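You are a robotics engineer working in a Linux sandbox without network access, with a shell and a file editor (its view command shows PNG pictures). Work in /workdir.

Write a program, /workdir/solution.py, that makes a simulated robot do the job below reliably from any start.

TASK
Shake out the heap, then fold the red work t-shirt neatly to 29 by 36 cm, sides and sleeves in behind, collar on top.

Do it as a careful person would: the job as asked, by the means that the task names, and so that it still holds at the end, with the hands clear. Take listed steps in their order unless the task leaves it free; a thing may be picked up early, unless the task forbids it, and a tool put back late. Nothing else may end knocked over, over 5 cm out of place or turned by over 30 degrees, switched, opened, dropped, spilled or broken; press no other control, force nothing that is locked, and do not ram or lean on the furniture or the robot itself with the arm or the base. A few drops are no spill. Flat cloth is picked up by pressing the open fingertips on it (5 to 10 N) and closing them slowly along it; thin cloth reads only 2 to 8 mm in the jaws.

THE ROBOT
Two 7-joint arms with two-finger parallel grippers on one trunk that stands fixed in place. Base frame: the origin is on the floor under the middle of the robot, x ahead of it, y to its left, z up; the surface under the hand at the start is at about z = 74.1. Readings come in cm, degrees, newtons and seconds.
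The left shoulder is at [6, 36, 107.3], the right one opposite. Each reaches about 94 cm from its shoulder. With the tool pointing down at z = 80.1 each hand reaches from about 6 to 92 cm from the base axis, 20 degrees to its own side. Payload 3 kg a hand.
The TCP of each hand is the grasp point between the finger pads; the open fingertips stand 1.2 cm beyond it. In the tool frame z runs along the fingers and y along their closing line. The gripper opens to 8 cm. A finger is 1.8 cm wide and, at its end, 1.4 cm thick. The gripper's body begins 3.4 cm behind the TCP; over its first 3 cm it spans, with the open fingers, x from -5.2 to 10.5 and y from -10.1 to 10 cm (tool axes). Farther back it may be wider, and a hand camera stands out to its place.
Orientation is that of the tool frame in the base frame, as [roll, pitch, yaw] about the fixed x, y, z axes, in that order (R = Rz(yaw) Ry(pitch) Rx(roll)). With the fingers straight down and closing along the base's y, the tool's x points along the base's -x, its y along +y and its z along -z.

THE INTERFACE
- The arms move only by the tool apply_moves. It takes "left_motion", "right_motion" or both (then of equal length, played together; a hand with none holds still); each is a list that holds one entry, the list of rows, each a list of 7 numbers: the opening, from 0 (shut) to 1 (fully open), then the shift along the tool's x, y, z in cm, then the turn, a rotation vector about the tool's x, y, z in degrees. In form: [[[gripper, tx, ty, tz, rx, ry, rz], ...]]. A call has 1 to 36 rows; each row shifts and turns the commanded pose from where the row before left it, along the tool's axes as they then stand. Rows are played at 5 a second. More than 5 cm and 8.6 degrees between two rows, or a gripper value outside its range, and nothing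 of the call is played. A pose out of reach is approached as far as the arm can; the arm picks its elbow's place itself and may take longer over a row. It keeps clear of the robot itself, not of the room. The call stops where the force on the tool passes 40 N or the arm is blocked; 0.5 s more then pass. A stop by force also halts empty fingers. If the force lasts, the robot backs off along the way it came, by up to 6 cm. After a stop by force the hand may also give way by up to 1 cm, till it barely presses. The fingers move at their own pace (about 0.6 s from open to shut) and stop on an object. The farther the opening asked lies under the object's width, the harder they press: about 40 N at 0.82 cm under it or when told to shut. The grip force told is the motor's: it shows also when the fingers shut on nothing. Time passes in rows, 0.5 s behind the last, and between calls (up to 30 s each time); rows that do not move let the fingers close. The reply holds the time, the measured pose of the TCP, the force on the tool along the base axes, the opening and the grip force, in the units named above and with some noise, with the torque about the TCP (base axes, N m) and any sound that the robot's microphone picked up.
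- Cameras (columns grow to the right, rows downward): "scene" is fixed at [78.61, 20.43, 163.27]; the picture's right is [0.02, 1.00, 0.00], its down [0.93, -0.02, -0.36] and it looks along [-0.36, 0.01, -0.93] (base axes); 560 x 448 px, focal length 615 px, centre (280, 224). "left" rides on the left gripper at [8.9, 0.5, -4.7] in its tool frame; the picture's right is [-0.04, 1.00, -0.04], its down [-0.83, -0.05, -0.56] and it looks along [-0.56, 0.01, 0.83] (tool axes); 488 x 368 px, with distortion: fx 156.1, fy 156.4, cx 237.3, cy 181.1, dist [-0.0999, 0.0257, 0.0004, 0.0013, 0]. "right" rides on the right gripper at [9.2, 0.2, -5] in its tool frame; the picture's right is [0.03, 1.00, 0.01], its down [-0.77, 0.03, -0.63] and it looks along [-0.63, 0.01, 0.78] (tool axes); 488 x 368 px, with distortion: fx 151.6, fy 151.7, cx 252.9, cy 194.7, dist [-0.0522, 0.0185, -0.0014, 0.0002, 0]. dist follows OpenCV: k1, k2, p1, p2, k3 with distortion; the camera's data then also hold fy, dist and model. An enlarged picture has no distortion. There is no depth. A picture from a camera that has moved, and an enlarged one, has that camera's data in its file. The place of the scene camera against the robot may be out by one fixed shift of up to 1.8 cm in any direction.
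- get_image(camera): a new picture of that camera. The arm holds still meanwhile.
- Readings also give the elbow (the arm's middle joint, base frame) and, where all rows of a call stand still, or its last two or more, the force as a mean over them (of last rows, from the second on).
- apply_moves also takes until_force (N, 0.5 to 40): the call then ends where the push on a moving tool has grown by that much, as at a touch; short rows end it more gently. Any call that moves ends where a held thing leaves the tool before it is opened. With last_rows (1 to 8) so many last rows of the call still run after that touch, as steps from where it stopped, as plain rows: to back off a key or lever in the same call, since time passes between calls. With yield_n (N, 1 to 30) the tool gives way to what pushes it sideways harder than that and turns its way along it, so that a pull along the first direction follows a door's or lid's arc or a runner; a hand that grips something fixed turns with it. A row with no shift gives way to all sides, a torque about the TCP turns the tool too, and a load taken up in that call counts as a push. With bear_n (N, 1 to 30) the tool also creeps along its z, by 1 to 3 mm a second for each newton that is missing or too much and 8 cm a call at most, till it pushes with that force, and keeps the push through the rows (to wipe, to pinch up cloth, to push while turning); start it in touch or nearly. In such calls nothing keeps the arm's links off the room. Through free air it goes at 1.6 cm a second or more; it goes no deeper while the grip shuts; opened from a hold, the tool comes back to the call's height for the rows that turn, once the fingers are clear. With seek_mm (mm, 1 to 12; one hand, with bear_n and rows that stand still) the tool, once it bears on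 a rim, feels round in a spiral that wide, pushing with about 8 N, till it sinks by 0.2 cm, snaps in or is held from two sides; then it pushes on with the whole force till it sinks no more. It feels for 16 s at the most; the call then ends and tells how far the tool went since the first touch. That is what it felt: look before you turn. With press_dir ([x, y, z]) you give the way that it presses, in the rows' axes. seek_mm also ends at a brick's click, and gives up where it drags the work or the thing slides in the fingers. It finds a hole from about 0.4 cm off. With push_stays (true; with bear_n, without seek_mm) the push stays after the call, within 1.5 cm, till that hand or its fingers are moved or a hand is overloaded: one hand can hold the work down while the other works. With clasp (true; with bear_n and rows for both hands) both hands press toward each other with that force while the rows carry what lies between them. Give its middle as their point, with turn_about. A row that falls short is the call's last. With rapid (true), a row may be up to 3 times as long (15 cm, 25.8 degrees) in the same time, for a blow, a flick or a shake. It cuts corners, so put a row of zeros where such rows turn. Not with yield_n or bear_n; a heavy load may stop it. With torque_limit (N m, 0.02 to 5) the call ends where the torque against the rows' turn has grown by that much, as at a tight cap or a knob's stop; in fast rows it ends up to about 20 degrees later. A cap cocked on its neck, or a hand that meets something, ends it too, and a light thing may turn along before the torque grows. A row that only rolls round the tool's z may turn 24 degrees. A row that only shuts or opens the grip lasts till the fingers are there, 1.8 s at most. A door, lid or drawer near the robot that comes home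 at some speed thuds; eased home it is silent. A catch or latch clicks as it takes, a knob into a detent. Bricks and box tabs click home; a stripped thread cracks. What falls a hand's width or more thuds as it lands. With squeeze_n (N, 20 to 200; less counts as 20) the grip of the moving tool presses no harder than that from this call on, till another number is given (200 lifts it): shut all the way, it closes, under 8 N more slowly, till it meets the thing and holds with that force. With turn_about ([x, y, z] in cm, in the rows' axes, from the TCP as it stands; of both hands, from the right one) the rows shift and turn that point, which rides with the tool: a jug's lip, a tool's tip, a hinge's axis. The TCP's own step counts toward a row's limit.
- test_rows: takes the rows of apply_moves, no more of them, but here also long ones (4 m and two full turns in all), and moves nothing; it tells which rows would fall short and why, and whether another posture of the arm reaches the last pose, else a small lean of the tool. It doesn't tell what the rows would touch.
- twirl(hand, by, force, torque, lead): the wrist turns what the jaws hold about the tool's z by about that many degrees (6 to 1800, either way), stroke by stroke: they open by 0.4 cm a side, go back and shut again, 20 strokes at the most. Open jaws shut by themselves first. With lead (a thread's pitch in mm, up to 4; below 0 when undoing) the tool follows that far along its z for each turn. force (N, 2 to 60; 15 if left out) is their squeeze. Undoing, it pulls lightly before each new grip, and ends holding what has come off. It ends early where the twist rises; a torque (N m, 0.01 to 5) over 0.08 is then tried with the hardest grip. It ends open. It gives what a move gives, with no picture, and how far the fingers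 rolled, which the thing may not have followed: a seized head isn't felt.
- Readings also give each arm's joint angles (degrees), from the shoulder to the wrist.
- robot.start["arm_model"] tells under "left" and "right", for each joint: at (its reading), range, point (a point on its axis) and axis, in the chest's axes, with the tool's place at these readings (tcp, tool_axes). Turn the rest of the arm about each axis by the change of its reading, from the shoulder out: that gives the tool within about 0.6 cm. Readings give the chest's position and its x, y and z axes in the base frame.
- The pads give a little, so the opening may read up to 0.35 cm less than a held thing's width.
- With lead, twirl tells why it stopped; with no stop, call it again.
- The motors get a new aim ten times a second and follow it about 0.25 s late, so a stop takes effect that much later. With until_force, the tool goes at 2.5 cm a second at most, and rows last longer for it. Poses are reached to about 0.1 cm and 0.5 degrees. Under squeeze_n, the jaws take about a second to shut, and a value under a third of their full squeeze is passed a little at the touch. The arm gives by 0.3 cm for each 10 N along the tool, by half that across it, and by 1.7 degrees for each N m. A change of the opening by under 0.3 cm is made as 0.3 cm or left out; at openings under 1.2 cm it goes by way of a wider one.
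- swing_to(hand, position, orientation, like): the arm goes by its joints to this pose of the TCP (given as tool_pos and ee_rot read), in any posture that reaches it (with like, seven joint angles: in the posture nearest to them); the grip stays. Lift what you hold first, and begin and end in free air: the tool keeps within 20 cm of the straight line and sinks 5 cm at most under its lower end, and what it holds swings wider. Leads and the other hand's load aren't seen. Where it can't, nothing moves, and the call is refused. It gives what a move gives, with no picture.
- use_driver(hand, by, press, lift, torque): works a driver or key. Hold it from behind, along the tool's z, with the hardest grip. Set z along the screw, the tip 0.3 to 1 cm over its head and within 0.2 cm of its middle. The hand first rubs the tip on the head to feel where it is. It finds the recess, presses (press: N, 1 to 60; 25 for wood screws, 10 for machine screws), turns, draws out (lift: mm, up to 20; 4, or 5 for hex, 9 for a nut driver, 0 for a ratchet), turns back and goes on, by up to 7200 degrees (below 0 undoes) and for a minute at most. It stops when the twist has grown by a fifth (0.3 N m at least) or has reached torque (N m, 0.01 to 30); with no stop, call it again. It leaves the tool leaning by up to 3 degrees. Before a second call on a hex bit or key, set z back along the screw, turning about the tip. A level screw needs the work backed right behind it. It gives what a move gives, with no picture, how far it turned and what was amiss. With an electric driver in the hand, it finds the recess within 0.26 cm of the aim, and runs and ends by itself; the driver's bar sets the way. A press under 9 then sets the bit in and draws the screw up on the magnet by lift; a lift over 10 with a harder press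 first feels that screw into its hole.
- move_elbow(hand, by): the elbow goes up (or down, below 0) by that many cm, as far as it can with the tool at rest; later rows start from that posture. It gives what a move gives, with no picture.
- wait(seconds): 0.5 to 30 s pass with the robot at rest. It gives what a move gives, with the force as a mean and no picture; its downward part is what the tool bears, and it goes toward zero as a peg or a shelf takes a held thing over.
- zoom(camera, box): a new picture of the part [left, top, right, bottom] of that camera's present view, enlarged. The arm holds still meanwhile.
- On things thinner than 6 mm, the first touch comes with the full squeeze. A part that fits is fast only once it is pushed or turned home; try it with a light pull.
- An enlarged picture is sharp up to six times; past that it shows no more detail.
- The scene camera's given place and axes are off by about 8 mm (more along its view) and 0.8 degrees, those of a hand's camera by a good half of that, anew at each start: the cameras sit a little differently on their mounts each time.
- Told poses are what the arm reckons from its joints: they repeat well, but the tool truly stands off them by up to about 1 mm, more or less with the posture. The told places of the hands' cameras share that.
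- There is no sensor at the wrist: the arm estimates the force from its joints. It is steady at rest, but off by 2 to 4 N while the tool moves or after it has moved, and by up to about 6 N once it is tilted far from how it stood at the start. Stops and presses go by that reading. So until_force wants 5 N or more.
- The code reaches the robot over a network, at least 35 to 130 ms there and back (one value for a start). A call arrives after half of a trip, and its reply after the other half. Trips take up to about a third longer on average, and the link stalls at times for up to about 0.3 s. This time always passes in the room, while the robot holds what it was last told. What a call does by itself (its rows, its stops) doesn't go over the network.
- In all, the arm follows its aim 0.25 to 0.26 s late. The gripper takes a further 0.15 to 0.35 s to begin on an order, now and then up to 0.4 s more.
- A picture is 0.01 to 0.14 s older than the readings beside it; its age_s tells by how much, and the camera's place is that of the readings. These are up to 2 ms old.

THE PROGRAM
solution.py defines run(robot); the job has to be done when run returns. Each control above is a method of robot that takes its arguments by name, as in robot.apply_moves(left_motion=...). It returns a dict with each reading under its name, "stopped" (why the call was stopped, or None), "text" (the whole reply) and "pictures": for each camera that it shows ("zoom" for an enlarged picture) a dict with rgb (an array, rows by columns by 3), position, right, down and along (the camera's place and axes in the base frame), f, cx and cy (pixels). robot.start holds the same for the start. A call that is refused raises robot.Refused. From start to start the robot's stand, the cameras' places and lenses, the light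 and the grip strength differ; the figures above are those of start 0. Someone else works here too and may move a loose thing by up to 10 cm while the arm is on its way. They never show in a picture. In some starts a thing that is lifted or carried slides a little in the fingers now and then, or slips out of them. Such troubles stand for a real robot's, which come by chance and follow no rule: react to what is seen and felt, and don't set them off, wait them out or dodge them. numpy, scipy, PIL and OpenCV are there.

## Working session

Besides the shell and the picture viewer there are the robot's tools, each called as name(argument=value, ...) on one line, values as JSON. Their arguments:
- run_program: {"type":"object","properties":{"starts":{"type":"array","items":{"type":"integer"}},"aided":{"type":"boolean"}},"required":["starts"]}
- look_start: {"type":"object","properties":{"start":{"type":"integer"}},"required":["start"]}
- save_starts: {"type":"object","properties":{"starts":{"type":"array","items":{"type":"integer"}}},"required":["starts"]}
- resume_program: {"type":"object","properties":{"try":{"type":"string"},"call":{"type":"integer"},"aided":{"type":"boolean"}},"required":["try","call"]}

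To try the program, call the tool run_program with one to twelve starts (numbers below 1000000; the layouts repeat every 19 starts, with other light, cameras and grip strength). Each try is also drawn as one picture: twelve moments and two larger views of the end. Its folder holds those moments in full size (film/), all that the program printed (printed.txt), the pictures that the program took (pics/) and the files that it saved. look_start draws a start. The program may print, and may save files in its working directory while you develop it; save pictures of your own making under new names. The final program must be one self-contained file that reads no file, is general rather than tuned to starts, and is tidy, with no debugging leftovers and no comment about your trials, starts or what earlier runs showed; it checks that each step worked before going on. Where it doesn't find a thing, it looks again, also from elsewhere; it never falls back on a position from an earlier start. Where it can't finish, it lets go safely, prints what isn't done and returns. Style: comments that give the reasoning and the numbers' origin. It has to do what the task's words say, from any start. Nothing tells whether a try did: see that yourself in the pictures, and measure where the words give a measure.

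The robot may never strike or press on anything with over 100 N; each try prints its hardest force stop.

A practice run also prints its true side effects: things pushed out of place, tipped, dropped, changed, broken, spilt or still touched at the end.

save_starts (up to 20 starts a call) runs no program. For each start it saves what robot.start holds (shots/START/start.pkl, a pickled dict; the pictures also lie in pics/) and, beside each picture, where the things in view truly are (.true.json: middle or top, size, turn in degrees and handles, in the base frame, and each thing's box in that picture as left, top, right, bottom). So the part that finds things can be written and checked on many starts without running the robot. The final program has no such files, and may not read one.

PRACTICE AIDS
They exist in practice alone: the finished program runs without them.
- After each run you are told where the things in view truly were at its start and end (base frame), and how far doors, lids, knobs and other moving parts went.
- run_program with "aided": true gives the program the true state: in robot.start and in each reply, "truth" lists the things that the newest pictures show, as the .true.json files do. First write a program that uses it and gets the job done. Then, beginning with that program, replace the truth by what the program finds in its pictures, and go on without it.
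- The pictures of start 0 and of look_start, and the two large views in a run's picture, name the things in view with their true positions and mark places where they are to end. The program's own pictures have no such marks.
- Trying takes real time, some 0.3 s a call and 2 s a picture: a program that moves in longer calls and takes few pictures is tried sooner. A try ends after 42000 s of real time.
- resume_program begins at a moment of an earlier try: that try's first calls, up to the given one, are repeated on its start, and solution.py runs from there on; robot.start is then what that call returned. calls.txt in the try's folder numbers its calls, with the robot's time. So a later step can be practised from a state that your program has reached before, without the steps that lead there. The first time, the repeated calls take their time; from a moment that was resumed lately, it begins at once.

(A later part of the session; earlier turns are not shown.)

```bash
cd /workdir && sed -n 272,312p src/d_job.py; cat src/b_eyes.py
```

```text
    def off(self):
        """By what share a measure may be off: 6 percent, and one more for each ten steps gone by,
        since starting again gets less and less worth its while."""
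        return 0.06 + self.steps / 1000

    def shed(self, hand):
        """Makes sure that no cloth has caught on the fingers, lest they drag the shirt off the table.
        Raised and tilted, they stand out against the wall. If red shows on them, they are pointed down and shaken."""
        arms = self.arms
        for yaw in (0, 60, 0):
            arms.swing(hand, [*HOMES[hand], 58], tool(0, 30))
            if not self.eyes.cloth_on(hand):
                self.hands.used.discard(hand)
                return
            pose = {hand: dict(at=np.array([*HOMES[hand], 45.0]), axes=tool(yaw), opening=JAW)}
            arms.move(pose, *self.hands.shake(pose))
        raise Mishap(f"cloth stays on the {hand} hand's fingers")

    def park(self):
        """Takes the right hand out of the way, to where its camera sees what hangs from the left one."""
        frame, place = self.arms.frame, [40, -52, 112]
        if np.linalg.norm(frame.to_base(self.arms.position("right")) - place) > 2:
            self.arms.swing("right", frame.from_base(place), frame.axes.T @ tool(80, 62))

    def lookouts(self, places):
        """Takes the left camera to one place after another. From 65 cm up it sees the table's whole depth;
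        the tool leans because the camera is mounted at a slant."""
        self.park()
        for place in places:
            self.arms.swing("left", [*place, 65], tool(180, 22, 0))
            yield place

    def look(self):
        for hand in sorted(self.hands.used):
            self.shed(hand)
        for _ in self.lookouts([(31, 48), (20, 25), (20, 75)]):
            view = self.eyes.top_view()
            if view.area > LEAST_AREA:
                return view
        raise Mishap("the shirt is not to be seen on the table")



# ---------------------------------------------------------------- seeing

RED = 0.28          # redness over grey: halfway between the shirt's, about 0.7, and the green mat's, about -0.2
LEAST_AREA = 150    # cm2 of red that count as the shirt; a tight heap covers three times as much


class View:
    """The table from above: where the shirt lies, and the pale print on it."""

    def __init__(self, grid, cloth, pale):
        self.grid, self.cloth, self.pale = grid, cloth, pale
        self.points = grid.points(cloth)
        self.area = len(self.points) / PX ** 2
        self.depth = signed_distance(cloth)
        self.face_up = pale.sum() / PX ** 2 > 40       # half the print on the chest


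class Eyes:
    """The hands' cameras. The fixed camera shows only a part of the table and is often behind an arm."""

    def __init__(self, arms):
        self.arms, self.mount, self.grey = arms, {}, {}
        for hand in HANDS:
            picture = arms.state["pictures"][hand]
            axes = turn("xyz", arms.state[hand + "_ee_rot"])
            self.mount[hand] = {**picture, **{key: picture[key] @ axes for key in CAMERA_AXES},
                                "position": np.subtract(picture["position"], arms.state[hand + "_tool_pos"]) @ axes}
            # The white gripper fills the picture's lowest rows: it tells this camera's colour cast.
            self.grey[hand] = np.median(chroma(picture["rgb"])[-15:, 100:-100], axis=(0, 1))
        self.errors = {hand: np.zeros(6) for hand in HANDS}
        self.picture = self.deep = self.clutter = self.grid = None

    def camera(self, hand):
        """The hand's camera as it stands now, in the base frame."""
        axes, mount = turn("xyz", self.arms.state[hand + "_ee_rot"]), self.mount[hand]
        return {**mount, **{key: axes @ mount[key] for key in CAMERA_AXES},
                "position": axes @ mount["position"] + self.arms.state[hand + "_tool_pos"]}

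    def colours(self, hand, points):
        """Takes an enlarged picture of a grid of points: their colours, chroma over grey, and which are seen."""
        points = self.arms.frame.to_base(points)
        size = np.array(self.mount[hand]["rgb"].shape[1::-1])
        pixels = project({**self.camera(hand), "dist": None}, points[::8, ::8]).reshape(-1, 2)
        pixels = pixels[((pixels >= 0) & (pixels < size)).all(1)]
        box = [0, 0, *size]
        if len(pixels) > 20:
            box = [*np.maximum(pixels.min(0) - 6, 0), *np.minimum(pixels.max(0) + 6, size)]
        picture = self.arms.call("zoom", camera=hand, box=[int(b) for b in box])["pictures"]["zoom"]
        self.picture = corrected(picture, self.errors[hand])
        rgb, seen = sample(self.picture, points)
        return rgb, chroma(rgb) - self.grey[hand], seen

    def survey(self):
        """Finds the table's edges and the corner where other things stand, and sets the table's axes.
        Returns False if no heap on a mat is in view."""
        grid = Grid((5, -55), (135, 125))
        _, tint, seen = self.colours("left", grid.level(0))
        heap = largest(morph(seen & (tint[..., 0] > RED), cv2.MORPH_OPEN, 2.0))
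        if heap.sum() < LEAST_AREA * PX ** 2:
            return False
        near = morph(heap, cv2.MORPH_DILATE, 5.0)
        mat = np.median(tint[morph(near, cv2.MORPH_DILATE, 8.0) & ~near], axis=0)
        likeness = np.where(near, 1, np.clip(tint @ mat / (mat @ mat), 0, 1) * seen)
        middle = grid.points(heap).mean(0)

        # Turned the right way, the mat's edges are the sharpest steps in the means of rows and columns.
        local = Grid((-62, -62), (62, 62))
        ticks, best = local.x[:, 0], None
        cells, band = local.level(0)[..., :2], np.flatnonzero(np.abs(ticks) < 22)[::4]
        for yaw in np.arange(-25, 25.1, 0.5):
            axes = turn("z", yaw)[:2, :2]
            steps = []
            for strip in (cells[:, band], cells[band].swapaxes(0, 1)):      # they cross at the heap
                profile = grid.at(likeness, strip @ axes.T + middle).reshape(len(ticks), -1).mean(1)
                steps.append(ndimage.gaussian_filter1d(profile, 2.0, order=1))
            edges = [steps[0] * (ticks < 0), steps[1] * (ticks < 0), -steps[0] * (ticks > 0)]
            score = sum(edge.max() for edge in edges)
            if best is None or score > best[0]:
                best = score, yaw, axes, [ticks[edge.argmax()] for edge in edges]
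        _, yaw, axes, (front, right, back) = best
        corner = middle + axes @ [front, right]
        self.deep = back - front
        if self.deep < 66:      # no room for the shirt, and so more likely a shadow's edge than the table's
            return False

        # Whatever else is on the table stands at the back left; keep the front right corner of that area.
        other = (grid.points(morph(seen & (likeness < 0.1), cv2.MORPH_OPEN, 1.0)) - corner) @ axes
        other = other[(other[:, 0] > 5) & (other[:, 0] < self.deep - 5) & (other[:, 1] > 25 - right)]
        self.clutter = other.min(0) if len(other) else np.array([self.deep, 120.0])
        self.arms.frame = Frame([*corner, NOMINAL_TOP], yaw)
        self.grid = Grid((-12, -12), (self.deep + 2, 130))
        return True

    def edge_rays(self):
        """Sights the table's front (0), right (1) and back (2) edge with the left camera.
        Returns the picture, rays in its axes to points on the edges, and the edge that each point is on."""
        feet = np.array([[(0, s, 0), (s, 0, 0), (self.deep, s, 0)][edge] for edge in range(3) for s in range(4, 74, 2)])
        edges = np.repeat(range(3), len(feet) // 3)
        strips = feet[:, None] + np.arange(-4, 4, 0.1)[:, None] * np.array([[1, 0, 0], [0, 1, 0], [-1, 0, 0]])[edges, None]
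        rgb, tint, seen = self.colours("left", strips)
        # Greenness tells the mat's edge from others, but only brightness is sharp enough to place it.
        rise = ndimage.gaussian_filter1d(tint[..., 1], 10, order=1)
        sharpness = np.linalg.norm(ndimage.gaussian_filter1d(rgb.astype(float), 3, axis=1, order=1), axis=2)
        rays = self.arms.frame.to_base(strips[range(len(feet)), (rise * sharpness).argmax(1)]) - self.picture["position"]
        good = seen.all(1) & (rise.max(1) > 0.002) & (np.linalg.norm(rays, axis=1) < -2 * rays[:, 2])   # 30 degrees steep
        return self.picture, rays[good] @ camera_axes(self.picture).T, edges[good]

    def calibrate(self, sightings):
        """The told mount of a camera is off by about 0.5 cm and 0.5 degrees, which shifts a top view by up to 1.5 cm:
        too much for a pinch at a corner. Finds the mount, and the table's axes, for which the edges coincide in all
        the sightings. Returns whether they then do."""
        old = self.arms.frame

        def frame(parameters):
            return Frame(old.origin + [*parameters[6:8], 0], heading(old.axes[:, 0]) + parameters[8])

        def misses(parameters):
            for picture, rays, edges in sightings:
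                camera = corrected(picture, parameters[:6])
                rays = rays @ camera_axes(camera)
                hits = camera["position"] + rays * (old.origin[2] - camera["position"][2]) / rays[:, 2:]
                x, y, _ = frame(parameters).from_base(hits).T
                yield from np.choose(edges, [x, y, x - self.deep - parameters[9]])

        # The errors are small. Many small terms keep the robust loss from discounting that.
        fit = optimize.least_squares(lambda parameters: [*misses(parameters), *np.tile(0.05 * parameters[:6], 30)],
                                     np.zeros(10), loss="soft_l1", f_scale=0.05).x
        close = np.abs(list(misses(fit))) < 1 / PX
        log("  CALIB", np.round(fit, 2).tolist(), len(close), close.sum())
        if close.sum() < max(100, len(close) / 2):      # of about 230 points
            return False
        self.errors["left"], self.arms.frame, self.deep = fit[:6], frame(fit), self.deep + fit[9]
        return True

    def top_view(self, hand="left", grid=None):
        """What lies on the table, as that hand sees it from where it is."""
        grid = grid or self.grid
        rgb, tint, seen = self.colours(hand, grid.level(0.5))
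        free = seen & (grid.x < self.deep) & ~((grid.x > self.clutter[0] - 2) & (grid.y > self.clutter[1] - 2))
        red = morph(free & (tint[..., 0] > RED), cv2.MORPH_OPEN, 0.3)
        top = free & (grid.x > 1) & (grid.y > 1) & (grid.x < self.deep - 2)
        bare = top & ~morph(red, cv2.MORPH_DILATE, 2.0)
        mat = np.median(tint[bare], axis=0) if bare.any() else np.array([-0.25, 0.2])
        green = tint @ mat / (mat @ mat) > 0.5
        # The print is neither red nor green, and counts as cloth where red lies round it.
        cloth = red | (top & ~green & ndimage.binary_fill_holes(morph(red, cv2.MORPH_CLOSE, 4.0)))
        cloth = largest(morph(cloth, cv2.MORPH_OPEN, 0.5), red)
        cloth |= ndimage.binary_fill_holes(cloth) & ~morph(green, cv2.MORPH_OPEN, 0.8)
        pale = morph(cloth, cv2.MORPH_ERODE, 0.8)
        if pale.any():      # sun makes the cloth brighter too, but only the print is also less red
            pale &= (tint[..., 0] < 0.6 * np.median(tint[pale][:, 0])) & (rgb[..., 1] > 1.3 * np.median(rgb[pale][:, 1]))
        return View(grid, cloth, pale)

    def red_in_air(self, hand, grid, origin, axes):
        """Where a camera sees red on a plane in the air. The bar is higher here, since there is wood behind."""
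        _, tint, seen = self.colours(hand, origin + np.stack([grid.x, grid.y], -1) @ axes)
        return morph(seen & (tint[..., 0] > RED + 0.1), cv2.MORPH_OPEN, 0.5)

    def hanging_length(self):
        """How far cloth hangs down from the left hand, as the right camera sees it on an upright plane there."""
        top = self.arms.position("left")
        sight = heading(top - self.arms.frame.from_base(self.camera("right")["position"]))
        grid = Grid((-25, -5), (25, top[2] + 15))
        red = self.red_in_air("right", grid, top, [[*along(sight + 90), 0], [0, 0, -1]])
        if not red.any():
            raise Mishap("nothing is seen hanging from the left hand")
        return grid.points(largest(morph(red, cv2.MORPH_CLOSE, 1.0)))[:, 1].max()

    def cloth_on(self, hand):
        """Whether a hand's camera sees red on or between its own fingers, as much as would cover a pad."""
        red = self.red_in_air(hand, Grid((-7, -2), (7, 4)), self.arms.position(hand), self.arms.axes(hand).T[1:])
        log("  ONFINGERS", hand, red.sum() / PX ** 2)
        return red.sum() / PX ** 2 > 3
```

```bash
cd /workdir && cat src/c_shirt.py src/z_debug.py; cat tools/final.py; cat tools/replay.py
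```

```text
# ---------------------------------------------------------------- the shirt's shape

# Half the outline of the t-shirt lying flat, in cm across from its middle and up from the hem.
HEM, ARMPIT, CUFF, SLEEVE, NECK = (22.5, 0.0), (23.0, 39.8), (28.3, 40.3), (35.8, 54.0), (7.7, 69.3)
HALF = np.array([HEM, ARMPIT, CUFF, SLEEVE, NECK, (3.5, 67.4)])
PATTERN = np.concatenate([HALF, HALF[::-1] * [-1, 1]])
PATTERN_AREA = cv2.contourArea(PATTERN.astype(np.float32))
DIAGONAL = 80.0     # the longest line in it: from a sleeve's tip to the opposite corner of the hem


def resample(polygon, spacing):
    """Evenly spaced points round a closed polygon."""
    closed = np.concatenate([polygon, polygon[:1]])
    run = np.concatenate([[0], np.cumsum(np.linalg.norm(np.diff(closed, axis=0), axis=1))])
    stations = np.arange(0, run[-1], spacing)
    return np.stack([np.interp(stations, run, closed[:, k]) for k in (0, 1)], -1)


PATTERN_GRID = Grid((-70, -35), (70, 105))
PATTERN_DEPTH = signed_distance(PATTERN_GRID.fill(PATTERN))
PATTERN_RIM = np.concatenate([PATTERN, resample(PATTERN, 3.0)])


class Layout:
    """The shirt lying flat but for one straight crease that runs roughly along the table's front edge.
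    Parameters: the hem's middle (2), the heading from hem to collar, the size,
    the crease's distance from the origin and the heading of its normal, which points to the cloth."""

    def __init__(self, parameters):
        self.parameters = np.asarray(parameters, float)
        x, y, self.heading, self.size, self.offset, normal = parameters
        self.origin, self.normal = np.array([x, y]), along(normal)
        self.axes = np.stack([along(self.heading - 90), along(self.heading)])
        self.misfit = np.inf

    def spread(self, points):
        """Where points of the pattern would lie without the crease."""
        return self.origin + self.size * np.asarray(points, float) @ self.axes

    def to_pattern(self, points):
        return (np.asarray(points, float) - self.origin) @ self.axes.T / self.size

    def beyond(self, points):
        """Distance of table points from the crease, on the cloth's side."""
        return np.asarray(points) @ self.normal - self.offset

    def mirror(self, points):
        return points - 2 * self.beyond(points)[..., None] * self.normal

    def place(self, points):
        """Where points of the pattern lie."""
        flat = self.spread(points)
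        return np.where(self.beyond(flat)[..., None] < 0, self.mirror(flat), flat)

    def errors(self, view, outline):
        """How far the seen outline is from the modelled one, and how far the model sticks out of the cloth."""
        inside = np.maximum(*(PATTERN_GRID.at(PATTERN_DEPTH, self.to_pattern(points))
                              for points in (outline, self.mirror(outline))))
        return np.concatenate([np.minimum(inside, self.beyond(outline)),
                               np.minimum(view.grid.at(view.depth, self.place(PATTERN_RIM)), 0)])


def straight_side(outline, facing):
    """The line along the longest straight stretch of one side of an outline: its distance from the origin
    and the heading of its normal, which points into the cloth and lies within 30 degrees of `facing`."""
    def support(normal):
        distance = outline @ along(normal)
        return distance < np.percentile(distance, 8) + 1.5
    normal = max(facing + np.arange(-30.0, 31.0), key=lambda normal: support(normal).sum())
    line = cv2.fitLine(outline[support(normal)].astype(np.float32), cv2.DIST_L1, 0, 0.01, 0.01).ravel()
    normal += wrap(heading(line[:2]) - 90 - normal, 180)
    return float(line[2:] @ along(normal)), normal


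def fit_layouts(view):
    """The layouts that explain the outline, best first: a coarse search over all headings and
    crease positions, and then least squares from the best few."""
    outline = resample(view.grid.outline(view.cloth), 2.0)
    offset, normal = straight_side(outline, 0)
    out, side = along(normal), along(normal + 90)
    middle = (np.max(outline @ side) + np.min(outline @ side)) / 2
    reach = np.max(outline @ out)
    guesses = []
    for angle in range(0, 360, 6):
        corners = Layout([0, 0, angle, 1, 0, 0]).spread(PATTERN)
        # The part that lies farthest from the crease is taken as the unfolded one.
        start = ((reach - np.max(corners @ out)) * out
                 + (middle - (np.max(corners @ side) + np.min(corners @ side)) / 2) * side)
        options = [Layout([*(start + a * out + b * side), angle, 1, offset, normal])
                   for a in (-2, 0, 2, 5) for b in (-4, -2, 0, 2, 4)]
        costs = [np.minimum(np.abs(option.errors(view, outline)), 4).mean() for option in options]
        guesses.append((min(costs), options[int(np.argmin(costs))].parameters))

    def residuals(parameters):
        # Sizes differ by some percent only. Many small terms keep the robust loss from discounting that.
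        return np.append(Layout(parameters).errors(view, outline), np.full(100, 7 * (parameters[3] - 1)))

    layouts = []
    for _, guess in sorted(guesses, key=lambda guess: guess[0])[:8]:
        layout = Layout(optimize.least_squares(residuals, guess, loss="cauchy", f_scale=0.7,
                                               x_scale=[1, 1, 2, 0.03, 1, 1], max_nfev=40).x)
        layout.misfit = np.minimum(np.abs(layout.errors(view, outline)), 4).mean()
        layouts.append(layout)
    # Wrinkles and a curled corner move the outline by about 1 cm in the mean; a tangle misses by twice that.
    layouts.sort(key=lambda layout: layout.misfit)
    return [layout for layout in layouts if layout.misfit < min(1.25, layouts[0].misfit + 0.15)]


class Flat:
    """The shirt spread out with its collar to the left, measured from its hem and its two sides."""

    def __init__(self, view):
        outline = resample(view.grid.outline(view.cloth), 1.0)
        self.hem, self.heading = straight_side(outline, 90)
        up = outline @ along(self.heading) - self.hem
        body = outline[(up > 4) & (up < ARMPIT[1] - 6)]
        self.length, self.width = up.max(), np.ptp(body @ along(self.heading - 90))
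        self.skew = max(abs(wrap(straight_side(body, facing)[1] + 90 - self.heading, 180)) for facing in (0, 180))
        self.openness = view.area / PATTERN_AREA
        log("  FLAT", np.array([self.hem, self.heading, self.length, self.width, self.skew]), round(self.openness, 3))

    def is_smooth(self, off):
        """Whether it lies well enough to be folded, if its measures may be off by that share.
        The sleeve on the side that was held lies on the body, so 0.95 is about as open as it gets."""
        return (self.openness > 0.95 - off and self.skew < 90 * off
                and abs(self.width - 2 * HEM[0]) < off * NECK[1] and abs(self.length - NECK[1]) < off * NECK[1])


class Packet:
    """The shirt folded in half with that crease at the back, measured from the crease and the print's middle."""

    def __init__(self, view):
        outline = resample(view.grid.outline(view.cloth), 0.5)
        offset, self.heading = straight_side(outline, 180)
        self.axes = np.stack([along(self.heading - 90), along(self.heading)])      # to the left, to the collar
        middle = np.median((view.grid.points(view.pale) if view.face_up else view.points) @ self.axes[0])
        self.origin = np.array([middle, offset]) @ self.axes
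        x, y = ((outline - self.origin) @ self.axes.T).T
        self.length = y.max()
        breadth = min(np.ptp(outline @ along(self.heading - angle)) for angle in range(84, 97))
        self.width = breadth - 0.8      # seen from above its left side, the 2 cm high folds show that much wider
        self.fill = view.area / (breadth * self.length)
        flanks = x[np.abs(y / self.length - 0.45) < 0.3]        # between the crease's corners and the shoulders
        self.sides = {1: np.percentile(flanks, 75), -1: -np.percentile(flanks, 25)}
        # Folds are straight or bulge a little. Whatever sticks out from under one leaves a dent on either side.
        hull = signed_distance(view.grid.fill(cv2.convexHull(outline.astype(np.float32))[:, 0]))
        self.dent = view.grid.at(hull - view.depth, outline[y < 0.8 * self.length]).max()       # short of the neck
        log("  PACKET", self.origin, np.array([self.heading, self.length, self.width, *self.sides.values()]), "fill", round(self.fill, 2), "dent", round(self.dent, 2))


# ================================================================ DEBUG (development only)
import time as _time, pickle as _pickle, traceback as _tb
_T0 = _time.time(); _LOG = None; _N = [0]; _TRUTH = [None]; _V = [0]; _ARMS = [None]
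def log(*a):
    global _LOG
    if _LOG is None: _LOG = open("log.txt", "w")
    with np.printoptions(precision=1, suppress=True, linewidth=200):
        print(*a, file=_LOG, flush=True)
def _r(v): return np.round(np.asarray(v, float), 1).tolist()
_call = Arms.call
def _dcall(self, name, **kw):
    _ARMS[0] = self
    who = "/".join(f.name for f in _tb.extract_stack()[-6:-1] if not f.name.startswith(("_", "<")) and f.name not in ("run", "move", "colours"))
    try:
        rep = _call(self, name, **kw)
    except Exception as e:
        log("REFUSED", name, who, e); raise
    _N[0] += 1
    s = self.state
    opts = {k: v for k, v in kw.items() if not k.endswith("motion") and k not in ("position", "orientation", "like")}
    n = [len(v[0]) for k, v in kw.items() if k.endswith("motion")]
    log(f"[{_N[0]}] {name} {who} {n} {opts} t={s['t']:.1f} real={_time.time()-_T0:.0f}", ("STOP " + rep["stopped"]) if rep.get("stopped") else "")
    extra = [l for l in rep["text"].split("\n") if not l.startswith(("t:", "left_", "right_", "chest", "left joints", "right joints", "stopped", "stops so far", "taken"))]
    if extra and name != "zoom": log("     TEXT", extra)
    if name in ("apply_moves", "swing_to", "wait"):
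        for h in HANDS:
            if h + "_motion" in kw or kw.get("hand") == h:
                log("     ", h[0], _r(self.position(h)), "F", s[h + "_ft_force"], "gap", s[h + "_finger_gap"], "q", [int(q) for q in s[h + "_joint angles"]])
    for t in rep.get("truth", []) or []:
        if "shirt" in t["name"]:
            d = dict(c=_r(self.frame.from_base(t["own_corners"])), neck=_r(self.frame.from_base(t["neck"])), open=t["lies_open"], k=_r(self.frame.from_base(t["corners"])), top=float(round(t["top_z"] - self.frame.origin[2], 1)),
                     **{k: v for k, v in t.items() if k not in ("own_corners", "neck", "lies_open", "top_z", "name", "box", "centre", "corners")})
            if d != _TRUTH[0]: log("      T", d)
            _TRUTH[0] = d
    return rep
Arms.call = _dcall
_tv = Eyes.top_view; _col = Eyes.colours
def _dcol(self, *a):
    r = _col(self, *a); self.last_rgb = r[0]; return r
Eyes.colours = _dcol
def _dtv(self, *a, **k):
    v = _tv(self, *a, **k); v.rgb = self.last_rgb; _V[0] += 1; v.name = f"v{_V[0]:02d}_c{_N[0]}"
    log("  VIEW", v.name, "area", round(v.area), "pale", round(v.pale.sum() / PX ** 2, 1))
    _pickle.dump(dict(low=v.grid.low, shape=v.grid.shape, rgb=cv2.imencode(".png", v.rgb)[1], cloth=np.packbits(v.cloth), pale=np.packbits(v.pale), truth=_TRUTH[0],
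                      origin=self.arms.frame.origin, axes=self.arms.frame.axes, deep=self.deep, clutter=self.clutter, grey=self.grey), open(v.name + ".pkl", "wb"))
    v.im = v.rgb[..., ::-1].copy()
    cs, _ = cv2.findContours(v.cloth.astype(np.uint8), cv2.RETR_LIST, cv2.CHAIN_APPROX_NONE)
    cv2.drawContours(v.im, cs, -1, (0, 255, 255), 1)
    v.im = np.ascontiguousarray(v.im[::-1, ::-1])
    if _TRUTH[0]:
        for p, l in zip(_TRUTH[0]["c"] + [_TRUTH[0]["neck"]], ["h0", "h1", "s2", "s3", "n"]): mark(v, [p[:2]], (255, 255, 255), l)
    mark(v, [[self.deep, 0], [0, 0], [0, 130]], (255, 128, 0), line=True)
    mark(v, [[self.deep, self.clutter[1]], self.clutter, [self.clutter[0], 130]], (255, 128, 0), line=True)
    return v
Eyes.top_view = _dtv
def mark(v, pts, col=(255, 0, 255), label=None, line=False):
    if not hasattr(v, "im"): return
    px = [(int(v.grid.shape[1] - 1 - (p[1] - v.grid.low[1]) * PX), int(v.grid.shape[0] - 1 - (p[0] - v.grid.low[0]) * PX)) for p in pts]
    if line: cv2.polylines(v.im, [np.array(px, np.int32)], False, col, 1)
    else:
        for p in px: cv2.circle(v.im, p, 3, col, -1)
    if label: cv2.putText(v.im, label, (px[0][0] + 4, px[0][1] - 4), 0, 0.5, col, 1)
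    cv2.imwrite(v.name + ".jpg", v.im)
def portrait(job):
    a = job.arms
    a.swing("left", [14, 52, 30], tool(-70, 10))
    cv2.imwrite("portrait.jpg", a.call("zoom", camera="left", box=[90, 20, 400, 250])["pictures"]["zoom"]["rgb"][..., ::-1])
_run = run
def run(robot):
    try:
        _run(robot)
    except Exception:
        log(_tb.format_exc()); print(_tb.format_exc()[-400:])
    print("real", round(_time.time() - _T0))
_step = Job.step
def _dstep(self):
    if _time.time() - _T0 > LIMIT + {LOOSE: 0, SPREAD: 900}.get(self.stage, 2500):
        self.look(); self.steps = 999; return None
    return _step(self)
Job.step = _dstep
LIMIT = 9000
"""Builds the tidy solution: src without the development lines."""
import ast, re, sys, builtins
out = sys.argv[1] if len(sys.argv) > 1 else '/workdir/solution.py'
text = ''.join(open(f'/workdir/src/{n}.py').read() for n in ('a_core', 'b_eyes', 'c_shirt', 'd_job'))
lines = [l for l in text.split('\n') if not re.match(r'\s*(log|mark|portrait)\(', l)]
text = '\n'.join(lines)
tree = ast.parse(text)
loads = {n.id for n in ast.walk(tree) if isinstance(n, ast.Name) and isinstance(n.ctx, ast.Load)}
attrs = {n.attr for n in ast.walk(tree) if isinstance(n, ast.Attribute) and isinstance(n.ctx, ast.Load)}
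stores = {n.id for n in ast.walk(tree) if isinstance(n, ast.Name) and isinstance(n.ctx, ast.Store)}
defs = {n.name for n in ast.walk(tree) if isinstance(n, (ast.FunctionDef, ast.ClassDef))}
args = {a.arg for n in ast.walk(tree) if isinstance(n, ast.arguments) for a in n.args + n.kwonlyargs + [x for x in (n.vararg, n.kwarg) if x]}
imports = {(a.asname or a.name) for n in ast.walk(tree) if isinstance(n, (ast.Import, ast.ImportFrom)) for a in n.names}
handlers = {n.name for n in ast.walk(tree) if isinstance(n, ast.ExceptHandler)}
print('undefined', loads - stores - defs - args - imports - handlers - set(dir(builtins)))
print('unused names', (stores | defs | imports) - loads - attrs - {'_', 'run', '__init__'})
print('unused attributes', {n.attr for n in ast.walk(tree) if isinstance(n, ast.Attribute) and isinstance(n.ctx, ast.Store)} - attrs)
for f in ast.walk(tree):
    if isinstance(f, ast.FunctionDef):
        s = {n.id for n in ast.walk(f) if isinstance(n, ast.Name) and isinstance(n.ctx, ast.Store)} | {a.arg for a in f.args.args}
        l = {n.id for n in ast.walk(f) if isinstance(n, ast.Name) and isinstance(n.ctx, ast.Load)}
        if s - l - {'_'}: print('unused in', f.name, s - l - {'_'})
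print('lines', len(lines), 'longest', max(map(len, lines)), 'over 125:', sum(len(l) > 125 for l in lines))
open(out, 'w').write(text)
"""Rebuilds the top views of a tidy run from its pics: writes vNN_cNN.pkl/.jpg and prints the measures."""
import sys,json; sys.path.insert(0,'/workdir/tools')
from offline import *
g=load_src('src/a_core.py','src/b_eyes.py','src/c_shirt.py'); g['log']=lambda *a:None
start=pickle.load(open('/workdir/shots/0/start.pkl','rb'))
for d in sys.argv[1:]:
    class R:
        class Refused(Exception): pass
        def zoom(s,**k): return dict(pictures=dict(zoom=s.pic))
    r=R(); r.start=dict(start,pictures={h:loadpic(d+f'/pics/000_{h}.png') for h in ('left','right')})
    a=g['Arms'](r); e=g['Eyes'](a); n=0; story=[]
    for f in sorted(glob.glob(d+'/pics/*_zoom.png'),key=lambda f:int(f.split('/')[-1].split('_')[0])):
        j=json.load(open(f[:-4]+'.json'))
        r.pic=loadpic(f)
        if r.pic['along'][2]>-0.93 or r.pic['position'][2]<135: continue
        if n==0: e.survey()
        v=e.top_view(); n+=1; name=f"{d}/v{n:02d}_c{int(f.split('/')[-1].split('_')[0])}"
        pickle.dump(dict(low=v.grid.low,shape=v.grid.shape,rgb=cv2.imencode('.png',e.colours('left',e.grid.level(0.5))[0])[1],cloth=np.packbits(v.cloth),truth=None,origin=a.frame.origin,axes=a.frame.axes,deep=e.deep,clutter=e.clutter,grey=e.grey),open(name+'.pkl','wb'))
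        cv2.imwrite(name+'.jpg',canvas(load_view(g,name+'.pkl')))
    print(d,n)
```

```bash
cd /workdir && sed -n 252,276p src/d_job.py; ls runs | tail -30; cat tools/brief.sh; cat tools/mock.py | head -60
```

```text
WIDTH, LENGTH = 29.0, 36.0
SLACK = 0.6         # what the pinches leave in the first side's fold, till the second fold draws it out
MOST_STEPS = 60     # the job takes 6 or 7 steps if each works at once; the rest is for doing them again
LOOSE, SPREAD, HALVED, HALF_TUCKED, FOLDED = "loose", "spread out", "folded in half", "folded but for one side", "folded"


class Job:
    """Looks at the shirt before each step, and goes on only if the step before has left it as it should."""

    def __init__(self, robot):
        self.arms = Arms(robot)
        self.eyes = Eyes(self.arms)
        self.hands = Hands(self.arms)
        self.table_known = False
        self.stage = LOOSE
        self.steps = 0
        self.shakes = self.spreads = self.mishaps = 0       # in a row

    @property
    def off(self):
        """By what share a measure may be off: 6 percent, and one more for each ten steps gone by,
        since starting again gets less and less worth its while."""
        return 0.06 + self.steps / 1000

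020_start308
020_start309
020_start310
020_start311
021_start112
021_start114
021_start119
021_start2
021_start200
021_start201
021_start202
021_start203
021_start206
021_start209
021_start211
021_start6
022_start203
023_start203
024_start112
024_start300
024_start303
024_start306
024_start400
024_start401
024_start402
024_start403
024_start404
024_start405
024_start406
024_start407
for d in "$@"; do echo -n "== ${d#runs/}: "; grep -E "FLAT|PACKET|MISHAP|^ACT|INJECT|AGAIN|HANG|REFUSED|ONFINGERS [a-z]+ [1-9]" $d/log.txt | sed -E 's/ACT //; s/HANG \[.*\] L ([0-9]+).*/\1/; s/MISHAP practice slip//; s/MISHAP stopped in row ([0-9]+) \((.).*held thing.*/SLIP\2\1/; s/PACKET \[[^]]*\]/P/; s/FLAT \[ *[-0-9.]+ +[-0-9.]+ /F[/' | tr '\n' ' ' | sed -E 's/  */ /g; s/rope /R/g; s/stretch/St/g; s/spread/Sp/g'; echo; done
"""Kinematic dry run: python tools/mock.py view.pkl[:folds[:opened]] ..."""
import sys,time; sys.path.insert(0,'/workdir/tools')
from offline import *
from scipy.spatial.transform import Rotation as Rot
g=load_src('src/a_core.py','src/b_eyes.py','src/c_shirt.py','src/d_job.py')
np.set_printoptions(precision=1,suppress=True,linewidth=200)
VERB='-v' in sys.argv
class R:
    class Refused(Exception): pass
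    def __init__(s):
        s.start=pickle.load(open('/workdir/shots/0/start.pkl','rb')); s.s={k:v for k,v in s.start.items() if k!='pictures'}; s.s['stopped']=None
    def swing_to(s,hand,position,orientation,like=None):
        s.s[hand+'_tool_pos']=position; s.s[hand+'_ee_rot']=orientation; return dict(s.s)
    def wait(s,**k): return dict(s.s)
    def apply_moves(s,**k):
        for h in ('left','right'):
            if h+'_motion' in k:
                p=np.array(s.s[h+'_tool_pos'],float); M=g['turn']('xyz',s.s[h+'_ee_rot']); sp=[];near=[]
                for r in k[h+'_motion'][0]:
                    f=3 if k.get('rapid') else 1
                    assert np.linalg.norm(r[1:4])<=5*f and np.linalg.norm(r[4:])<=8.6*f and 0<=r[0]<=1,r
                    p=p+M@r[1:4]; M=M@Rot.from_rotvec(r[4:],degrees=True).as_matrix()
                    a=s.arms; q=a.frame.from_base(p); sp.append(a.spare_reach(h,q,a.frame.axes.T@M)); near.append(np.linalg.norm((q-a.shoulder(h))[:2]))
                s.s[h+'_tool_pos']=p.tolist(); s.s[h+'_ee_rot']=Rot.from_matrix(M).as_euler('xyz',degrees=True).tolist(); s.s[h+'_finger_gap']=max(r[0]*8,0.35)
                if VERB or min(sp)<0 or min(near)<24: print('   ',h[0],len(sp),q,'lean %.0f'%np.degrees(np.arccos(min(1,-M[2,2]))),'spare %.1f near %.0f'%(min(sp),min(near)))
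        return dict(s.s)
for arg in sys.argv[1:]:
    if arg=='-v': continue
    f,*st=arg.split(':'); v=load_view(g,f); r=R(); job=g['Job'](r); r.arms=job.arms
    job.arms.frame=g['Frame'](v.d['origin'],g['heading'](v.d['axes'][:,0])); e=job.eyes
    e.deep,e.clutter,e.grid=v.d['deep'],np.array([29,94.]),v.grid
    e.top_view=lambda *a,**k: v; e.cloth_on=lambda h: False
    e.hanging_length=lambda *a: 77.; job.table_known=True; job.spreads=2; job.steps=5
    t=time.time(); print(f,'sh',job.arms.shoulder('left')[:2],job.arms.shoulder('right')[:2],round(time.time()-t,1))
    if st: job.stage=g[["SPREAD","HALVED","HALF_TUCKED","FOLDED"][int(st[0])]]
    try: job.step()
    except g['Mishap'] as m: print('MISHAP',m); job.recover()

    job.recover(); job.look()
```

```bash
cd /workdir && for d in runs/024_*; do echo == $d; grep -E "PACKET|FLAT" $d/log.txt | tail -4; grep "      T " $d/log.txt | tail -1 | cut -c1-420; done
```

```text
== runs/024_start112
  FLAT [ 9.3 90.8 66.2 45.9  0.8] 0.895
  PACKET [40.5 30. ] [180.   36.   53.7  27.   26.5] fill 0.86 dent 1.84
  PACKET [41.2 31.9] [181.   36.1  40.9  13.6  26.6] fill 0.88 dent 1.1
  PACKET [40.6 29.4] [181.2  34.8  27.7  15.1  13. ] fill 0.94 dent 1.0
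      T {'c': [[13.6, 30.6, 0.2], [12.6, 35.8, 0.4], [19.5, 26.7, 0.0], [23.3, 34.3, 0.5]], 'neck': [6.8, 28.1, 0.1], 'open': 0.27, 'k': [[8.3, 43.7, 1.0], [8.4, 17.0, 1.0], [41.9, 18.9, 1.5], [40.8, 42.5, 3.3]], 'top': 4.4}
== runs/024_start300
  FLAT [ 7.7 90.8 67.6 46.5  1.5] 0.934
  PACKET [40.9 30.4] [179.1  35.   61.4  26.1  30.9] fill 0.8 dent 2.61
  PACKET [41.5 31. ] [177.7  35.7  48.6  14.9  31. ] fill 0.81 dent 2.5
  PACKET [41.6 29.6] [178.7  35.7  30.6  16.7  14. ] fill 0.91 dent 1.0
      T {'c': [[12.4, 32.0, 1.3], [13.6, 37.2, 0.2], [19.9, 30.8, 0.1], [24.0, 32.0, 0.7]], 'neck': [7.2, 29.6, 0.2], 'open': 0.29, 'k': [[8.7, 18.7, 1.6], [40.3, 17.1, 1.2], [41.2, 42.5, 2.6], [9.5, 45.2, 0.9]], 'top': 4.6}
== runs/024_start303
  FLAT [ 8.1 91.6 67.4 47.4  1.6] 0.937
  PACKET [41.  30.5] [180.   35.7  56.3  28.6  25.7] fill 0.83 dent 2.35
  PACKET [41.6 32.1] [180.6  36.3  42.   14.8  25.7] fill 0.87 dent 0.94
  PACKET [41.5 30. ] [179.9  35.8  29.1  16.2  13. ] fill 0.94 dent 0.5
      T {'c': [[10.2, 27.7, 0.9], [14.5, 39.1, 1.6], [18.9, 29.7, 0.0], [23.9, 35.9, 1.3]], 'neck': [7.8, 28.7, 0.4], 'open': 0.29, 'k': [[9.9, 46.6, 0.6], [8.2, 18.0, 2.5], [41.7, 18.8, 1.5], [41.5, 43.3, 3.3]], 'top': 3.8}
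== runs/024_start306
  FLAT [ 8.2 92.4 67.8 47.3  2. ] 0.932
  PACKET [40.7 30.9] [178.7  35.6  59.   27.2  28.1] fill 0.82 dent 1.69
  PACKET [40.8 32.5] [179.2  35.7  44.5  14.1  28.2] fill 0.84 dent 1.7
  PACKET [40.6 30.4] [178.8  35.5  28.2  15.2  13.4] fill 0.94 dent 0.75
      T {'c': [[8.8, 28.8, 0.4], [9.8, 36.6, 0.1], [20.0, 28.9, 0.0], [23.3, 36.2, 1.6]], 'neck': [6.9, 29.5, 0.2], 'open': 0.28, 'k': [[8.1, 45.1, 1.5], [8.2, 18.3, 2.2], [41.1, 19.6, 2.2], [41.2, 43.5, 2.8]], 'top': 3.7}
== runs/024_start400
  FLAT [ 8.5 91.  67.5 45.7  1.1] 0.924
  PACKET [40.5 30.9] [178.7  36.   54.3  26.4  25.7] fill 0.84 dent 1.57
  PACKET [40.8 32. ] [180.   36.   41.4  14.7  25.4] fill 0.88 dent 1.0
  PACKET [40.4 30.3] [180.7  35.7  28.8  16.   13.1] fill 0.94 dent 1.0
      T {'c': [[10.7, 28.5, 0.5], [10.3, 39.0, 0.1], [19.1, 28.8, 0.0], [21.7, 35.6, 1.4]], 'neck': [6.1, 29.2, 0.1], 'open': 0.28, 'k': [[8.7, 45.7, 1.3], [8.0, 17.6, 2.3], [40.8, 19.5, 0.9], [41.0, 42.5, 2.8]], 'top': 3.8}
== runs/024_start401
  FLAT [15.3 75.7 61.  43.3  7.7] 0.77
  FLAT [ 2.4 91.1 64.5 45.5  6.9] 0.833
      T {'c': [[12.4, 79.2, 0.5], [9.0, 79.9, 0.1], [16.0, 34.8, 2.6], [30.4, 34.8, 0.8]], 'neck': [7.2, 10.3, 1.6], 'open': 0.39, 'k': [[2.8, 83.1, 1.1], [7.2, 10.3, 1.6], [22.9, 25.5, 0.3], [32.7, 70.0, 0.1]], 'top': 4.3}
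== runs/024_start402
  FLAT [ 6.2 95.3 66.4 48.1  5.3] 0.904
  PACKET [40.2 29.5] [180.   35.5  56.3  27.6  26. ] fill 0.84 dent 1.89
  PACKET [40.5 32.1] [181.1  35.1  41.2  13.3  26.3] fill 0.88 dent 1.65
  PACKET [40.6 30.1] [180.7  35.   28.5  14.8  14.2] fill 0.95 dent 0.75
      T {'c': [[11.2, 26.6, 0.1], [11.4, 34.5, 0.1], [18.9, 25.2, 0.1], [23.4, 34.8, 0.9]], 'neck': [7.1, 29.4, 0.2], 'open': 0.28, 'k': [[7.9, 43.9, 2.2], [9.5, 16.3, 1.3], [40.4, 16.9, 1.8], [40.2, 44.0, 1.8]], 'top': 3.9}
== runs/024_start403
  FLAT [ 9.7 91.5 65.6 47.2  3.4] 0.894
  PACKET [39.9 29.8] [178.9  36.   54.5  29.3  24. ] fill 0.85 dent 2.99
  PACKET [40.2 30.7] [177.5  35.8  37.5  13.7  23.2] fill 0.9 dent 1.26
  PACKET [41.5 28.5] [177.3  36.2  28.3  14.9  13.7] fill 0.94 dent 0.5
      T {'c': [[20.1, 34.0, 2.0], [14.8, 31.4, 0.2], [18.4, 29.6, 0.1], [24.8, 29.6, 2.3]], 'neck': [7.8, 30.4, 0.3], 'open': 0.28, 'k': [[7.9, 43.9, 1.2], [8.8, 18.3, 2.2], [39.5, 16.1, 1.6], [40.5, 42.9, 2.7]], 'top': 6.5}
== runs/024_start404
  FLAT [ 8.2 90.  67.  45.   0. ] 0.904
  PACKET [40.1 29.7] [178.   35.   53.2  27.8  23.7] fill 0.85 dent 2.53
  PACKET [40.8 32. ] [180.8  35.   37.7  13.5  23.9] fill 0.93 dent 1.0
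  PACKET [40.8 30.2] [181.7  34.8  28.   14.5  13.8] fill 0.94 dent 0.5
      T {'c': [[10.0, 28.8, 0.2], [11.2, 35.7, 0.2], [20.0, 27.8, 0.1], [22.9, 34.4, 0.8]], 'neck': [7.0, 28.2, 0.2], 'open': 0.28, 'k': [[9.3, 44.5, 0.1], [9.5, 16.2, 2.0], [41.0, 17.8, 1.9], [40.4, 42.9, 2.8]], 'top': 3.7}
== runs/024_start405
  FLAT [10.3 90.  65.5 48.8  2.7] 0.94
  PACKET [40.7 31.7] [179.5  37.3  54.1  22.8  27.4] fill 0.83 dent 2.33
  PACKET [41.5 33.5] [180.   36.2  42.2  13.8  27.1] fill 0.87 dent 1.75
  PACKET [41.8 31.3] [180.1  34.8  28.8  15.3  13.5] fill 0.96 dent 0.75
      T {'c': [[15.5, 35.1, 0.8], [27.8, 32.5, 0.5], [19.4, 29.0, 0.0], [20.9, 34.0, 0.4]], 'neck': [8.0, 29.9, 0.1], 'open': 0.28, 'k': [[8.6, 45.7, 0.0], [8.4, 19.8, 1.8], [40.9, 19.6, 1.3], [41.2, 44.6, 2.0]], 'top': 4.9}
== runs/024_start406
  FLAT [ 8.  90.8 68.5 48.3  2. ] 0.97
  PACKET [40.8 30.2] [180.6  35.7  56.7  29.2  25.7] fill 0.85 dent 2.68
  PACKET [41.8 32. ] [181.1  35.5  39.7  13.7  25.1] fill 0.89 dent 1.42
  PACKET [42.2 30.4] [181.2  35.6  28.8  14.2  14.4] fill 0.94 dent 0.75
      T {'c': [[10.2, 24.7, 0.4], [27.7, 28.8, 0.6], [21.1, 27.4, 0.0], [22.1, 33.2, 0.8]], 'neck': [8.3, 29.4, 0.1], 'open': 0.28, 'k': [[10.4, 43.9, 0.0], [10.7, 15.8, 2.1], [42.7, 18.1, 1.4], [41.0, 43.8, 2.2]], 'top': 4.1}
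== runs/024_start407
  FLAT [ 9.5 90.  66.7 46.5  1.1] 0.911
  PACKET [40.5 32.3] [179.4  34.7  52.7  22.6  28.2] fill 0.87 dent 1.75
  PACKET [40.7 32.9] [179.4  35.   43.   15.2  27.5] fill 0.91 dent 1.22
  PACKET [41.  31.5] [180.   35.3  29.2  16.3  13. ] fill 0.92 dent 0.25
      T {'c': [[15.9, 37.7, 1.0], [10.6, 42.1, 0.2], [18.7, 33.7, 0.2], [21.9, 36.7, 0.5]], 'neck': [7.3, 29.1, 0.2], 'open': 0.28, 'k': [[10.1, 46.3, 1.0], [5.4, 22.9, 0.8], [40.5, 20.2, 1.5], [40.9, 45.2, 2.7]], 'top': 4.9}
```

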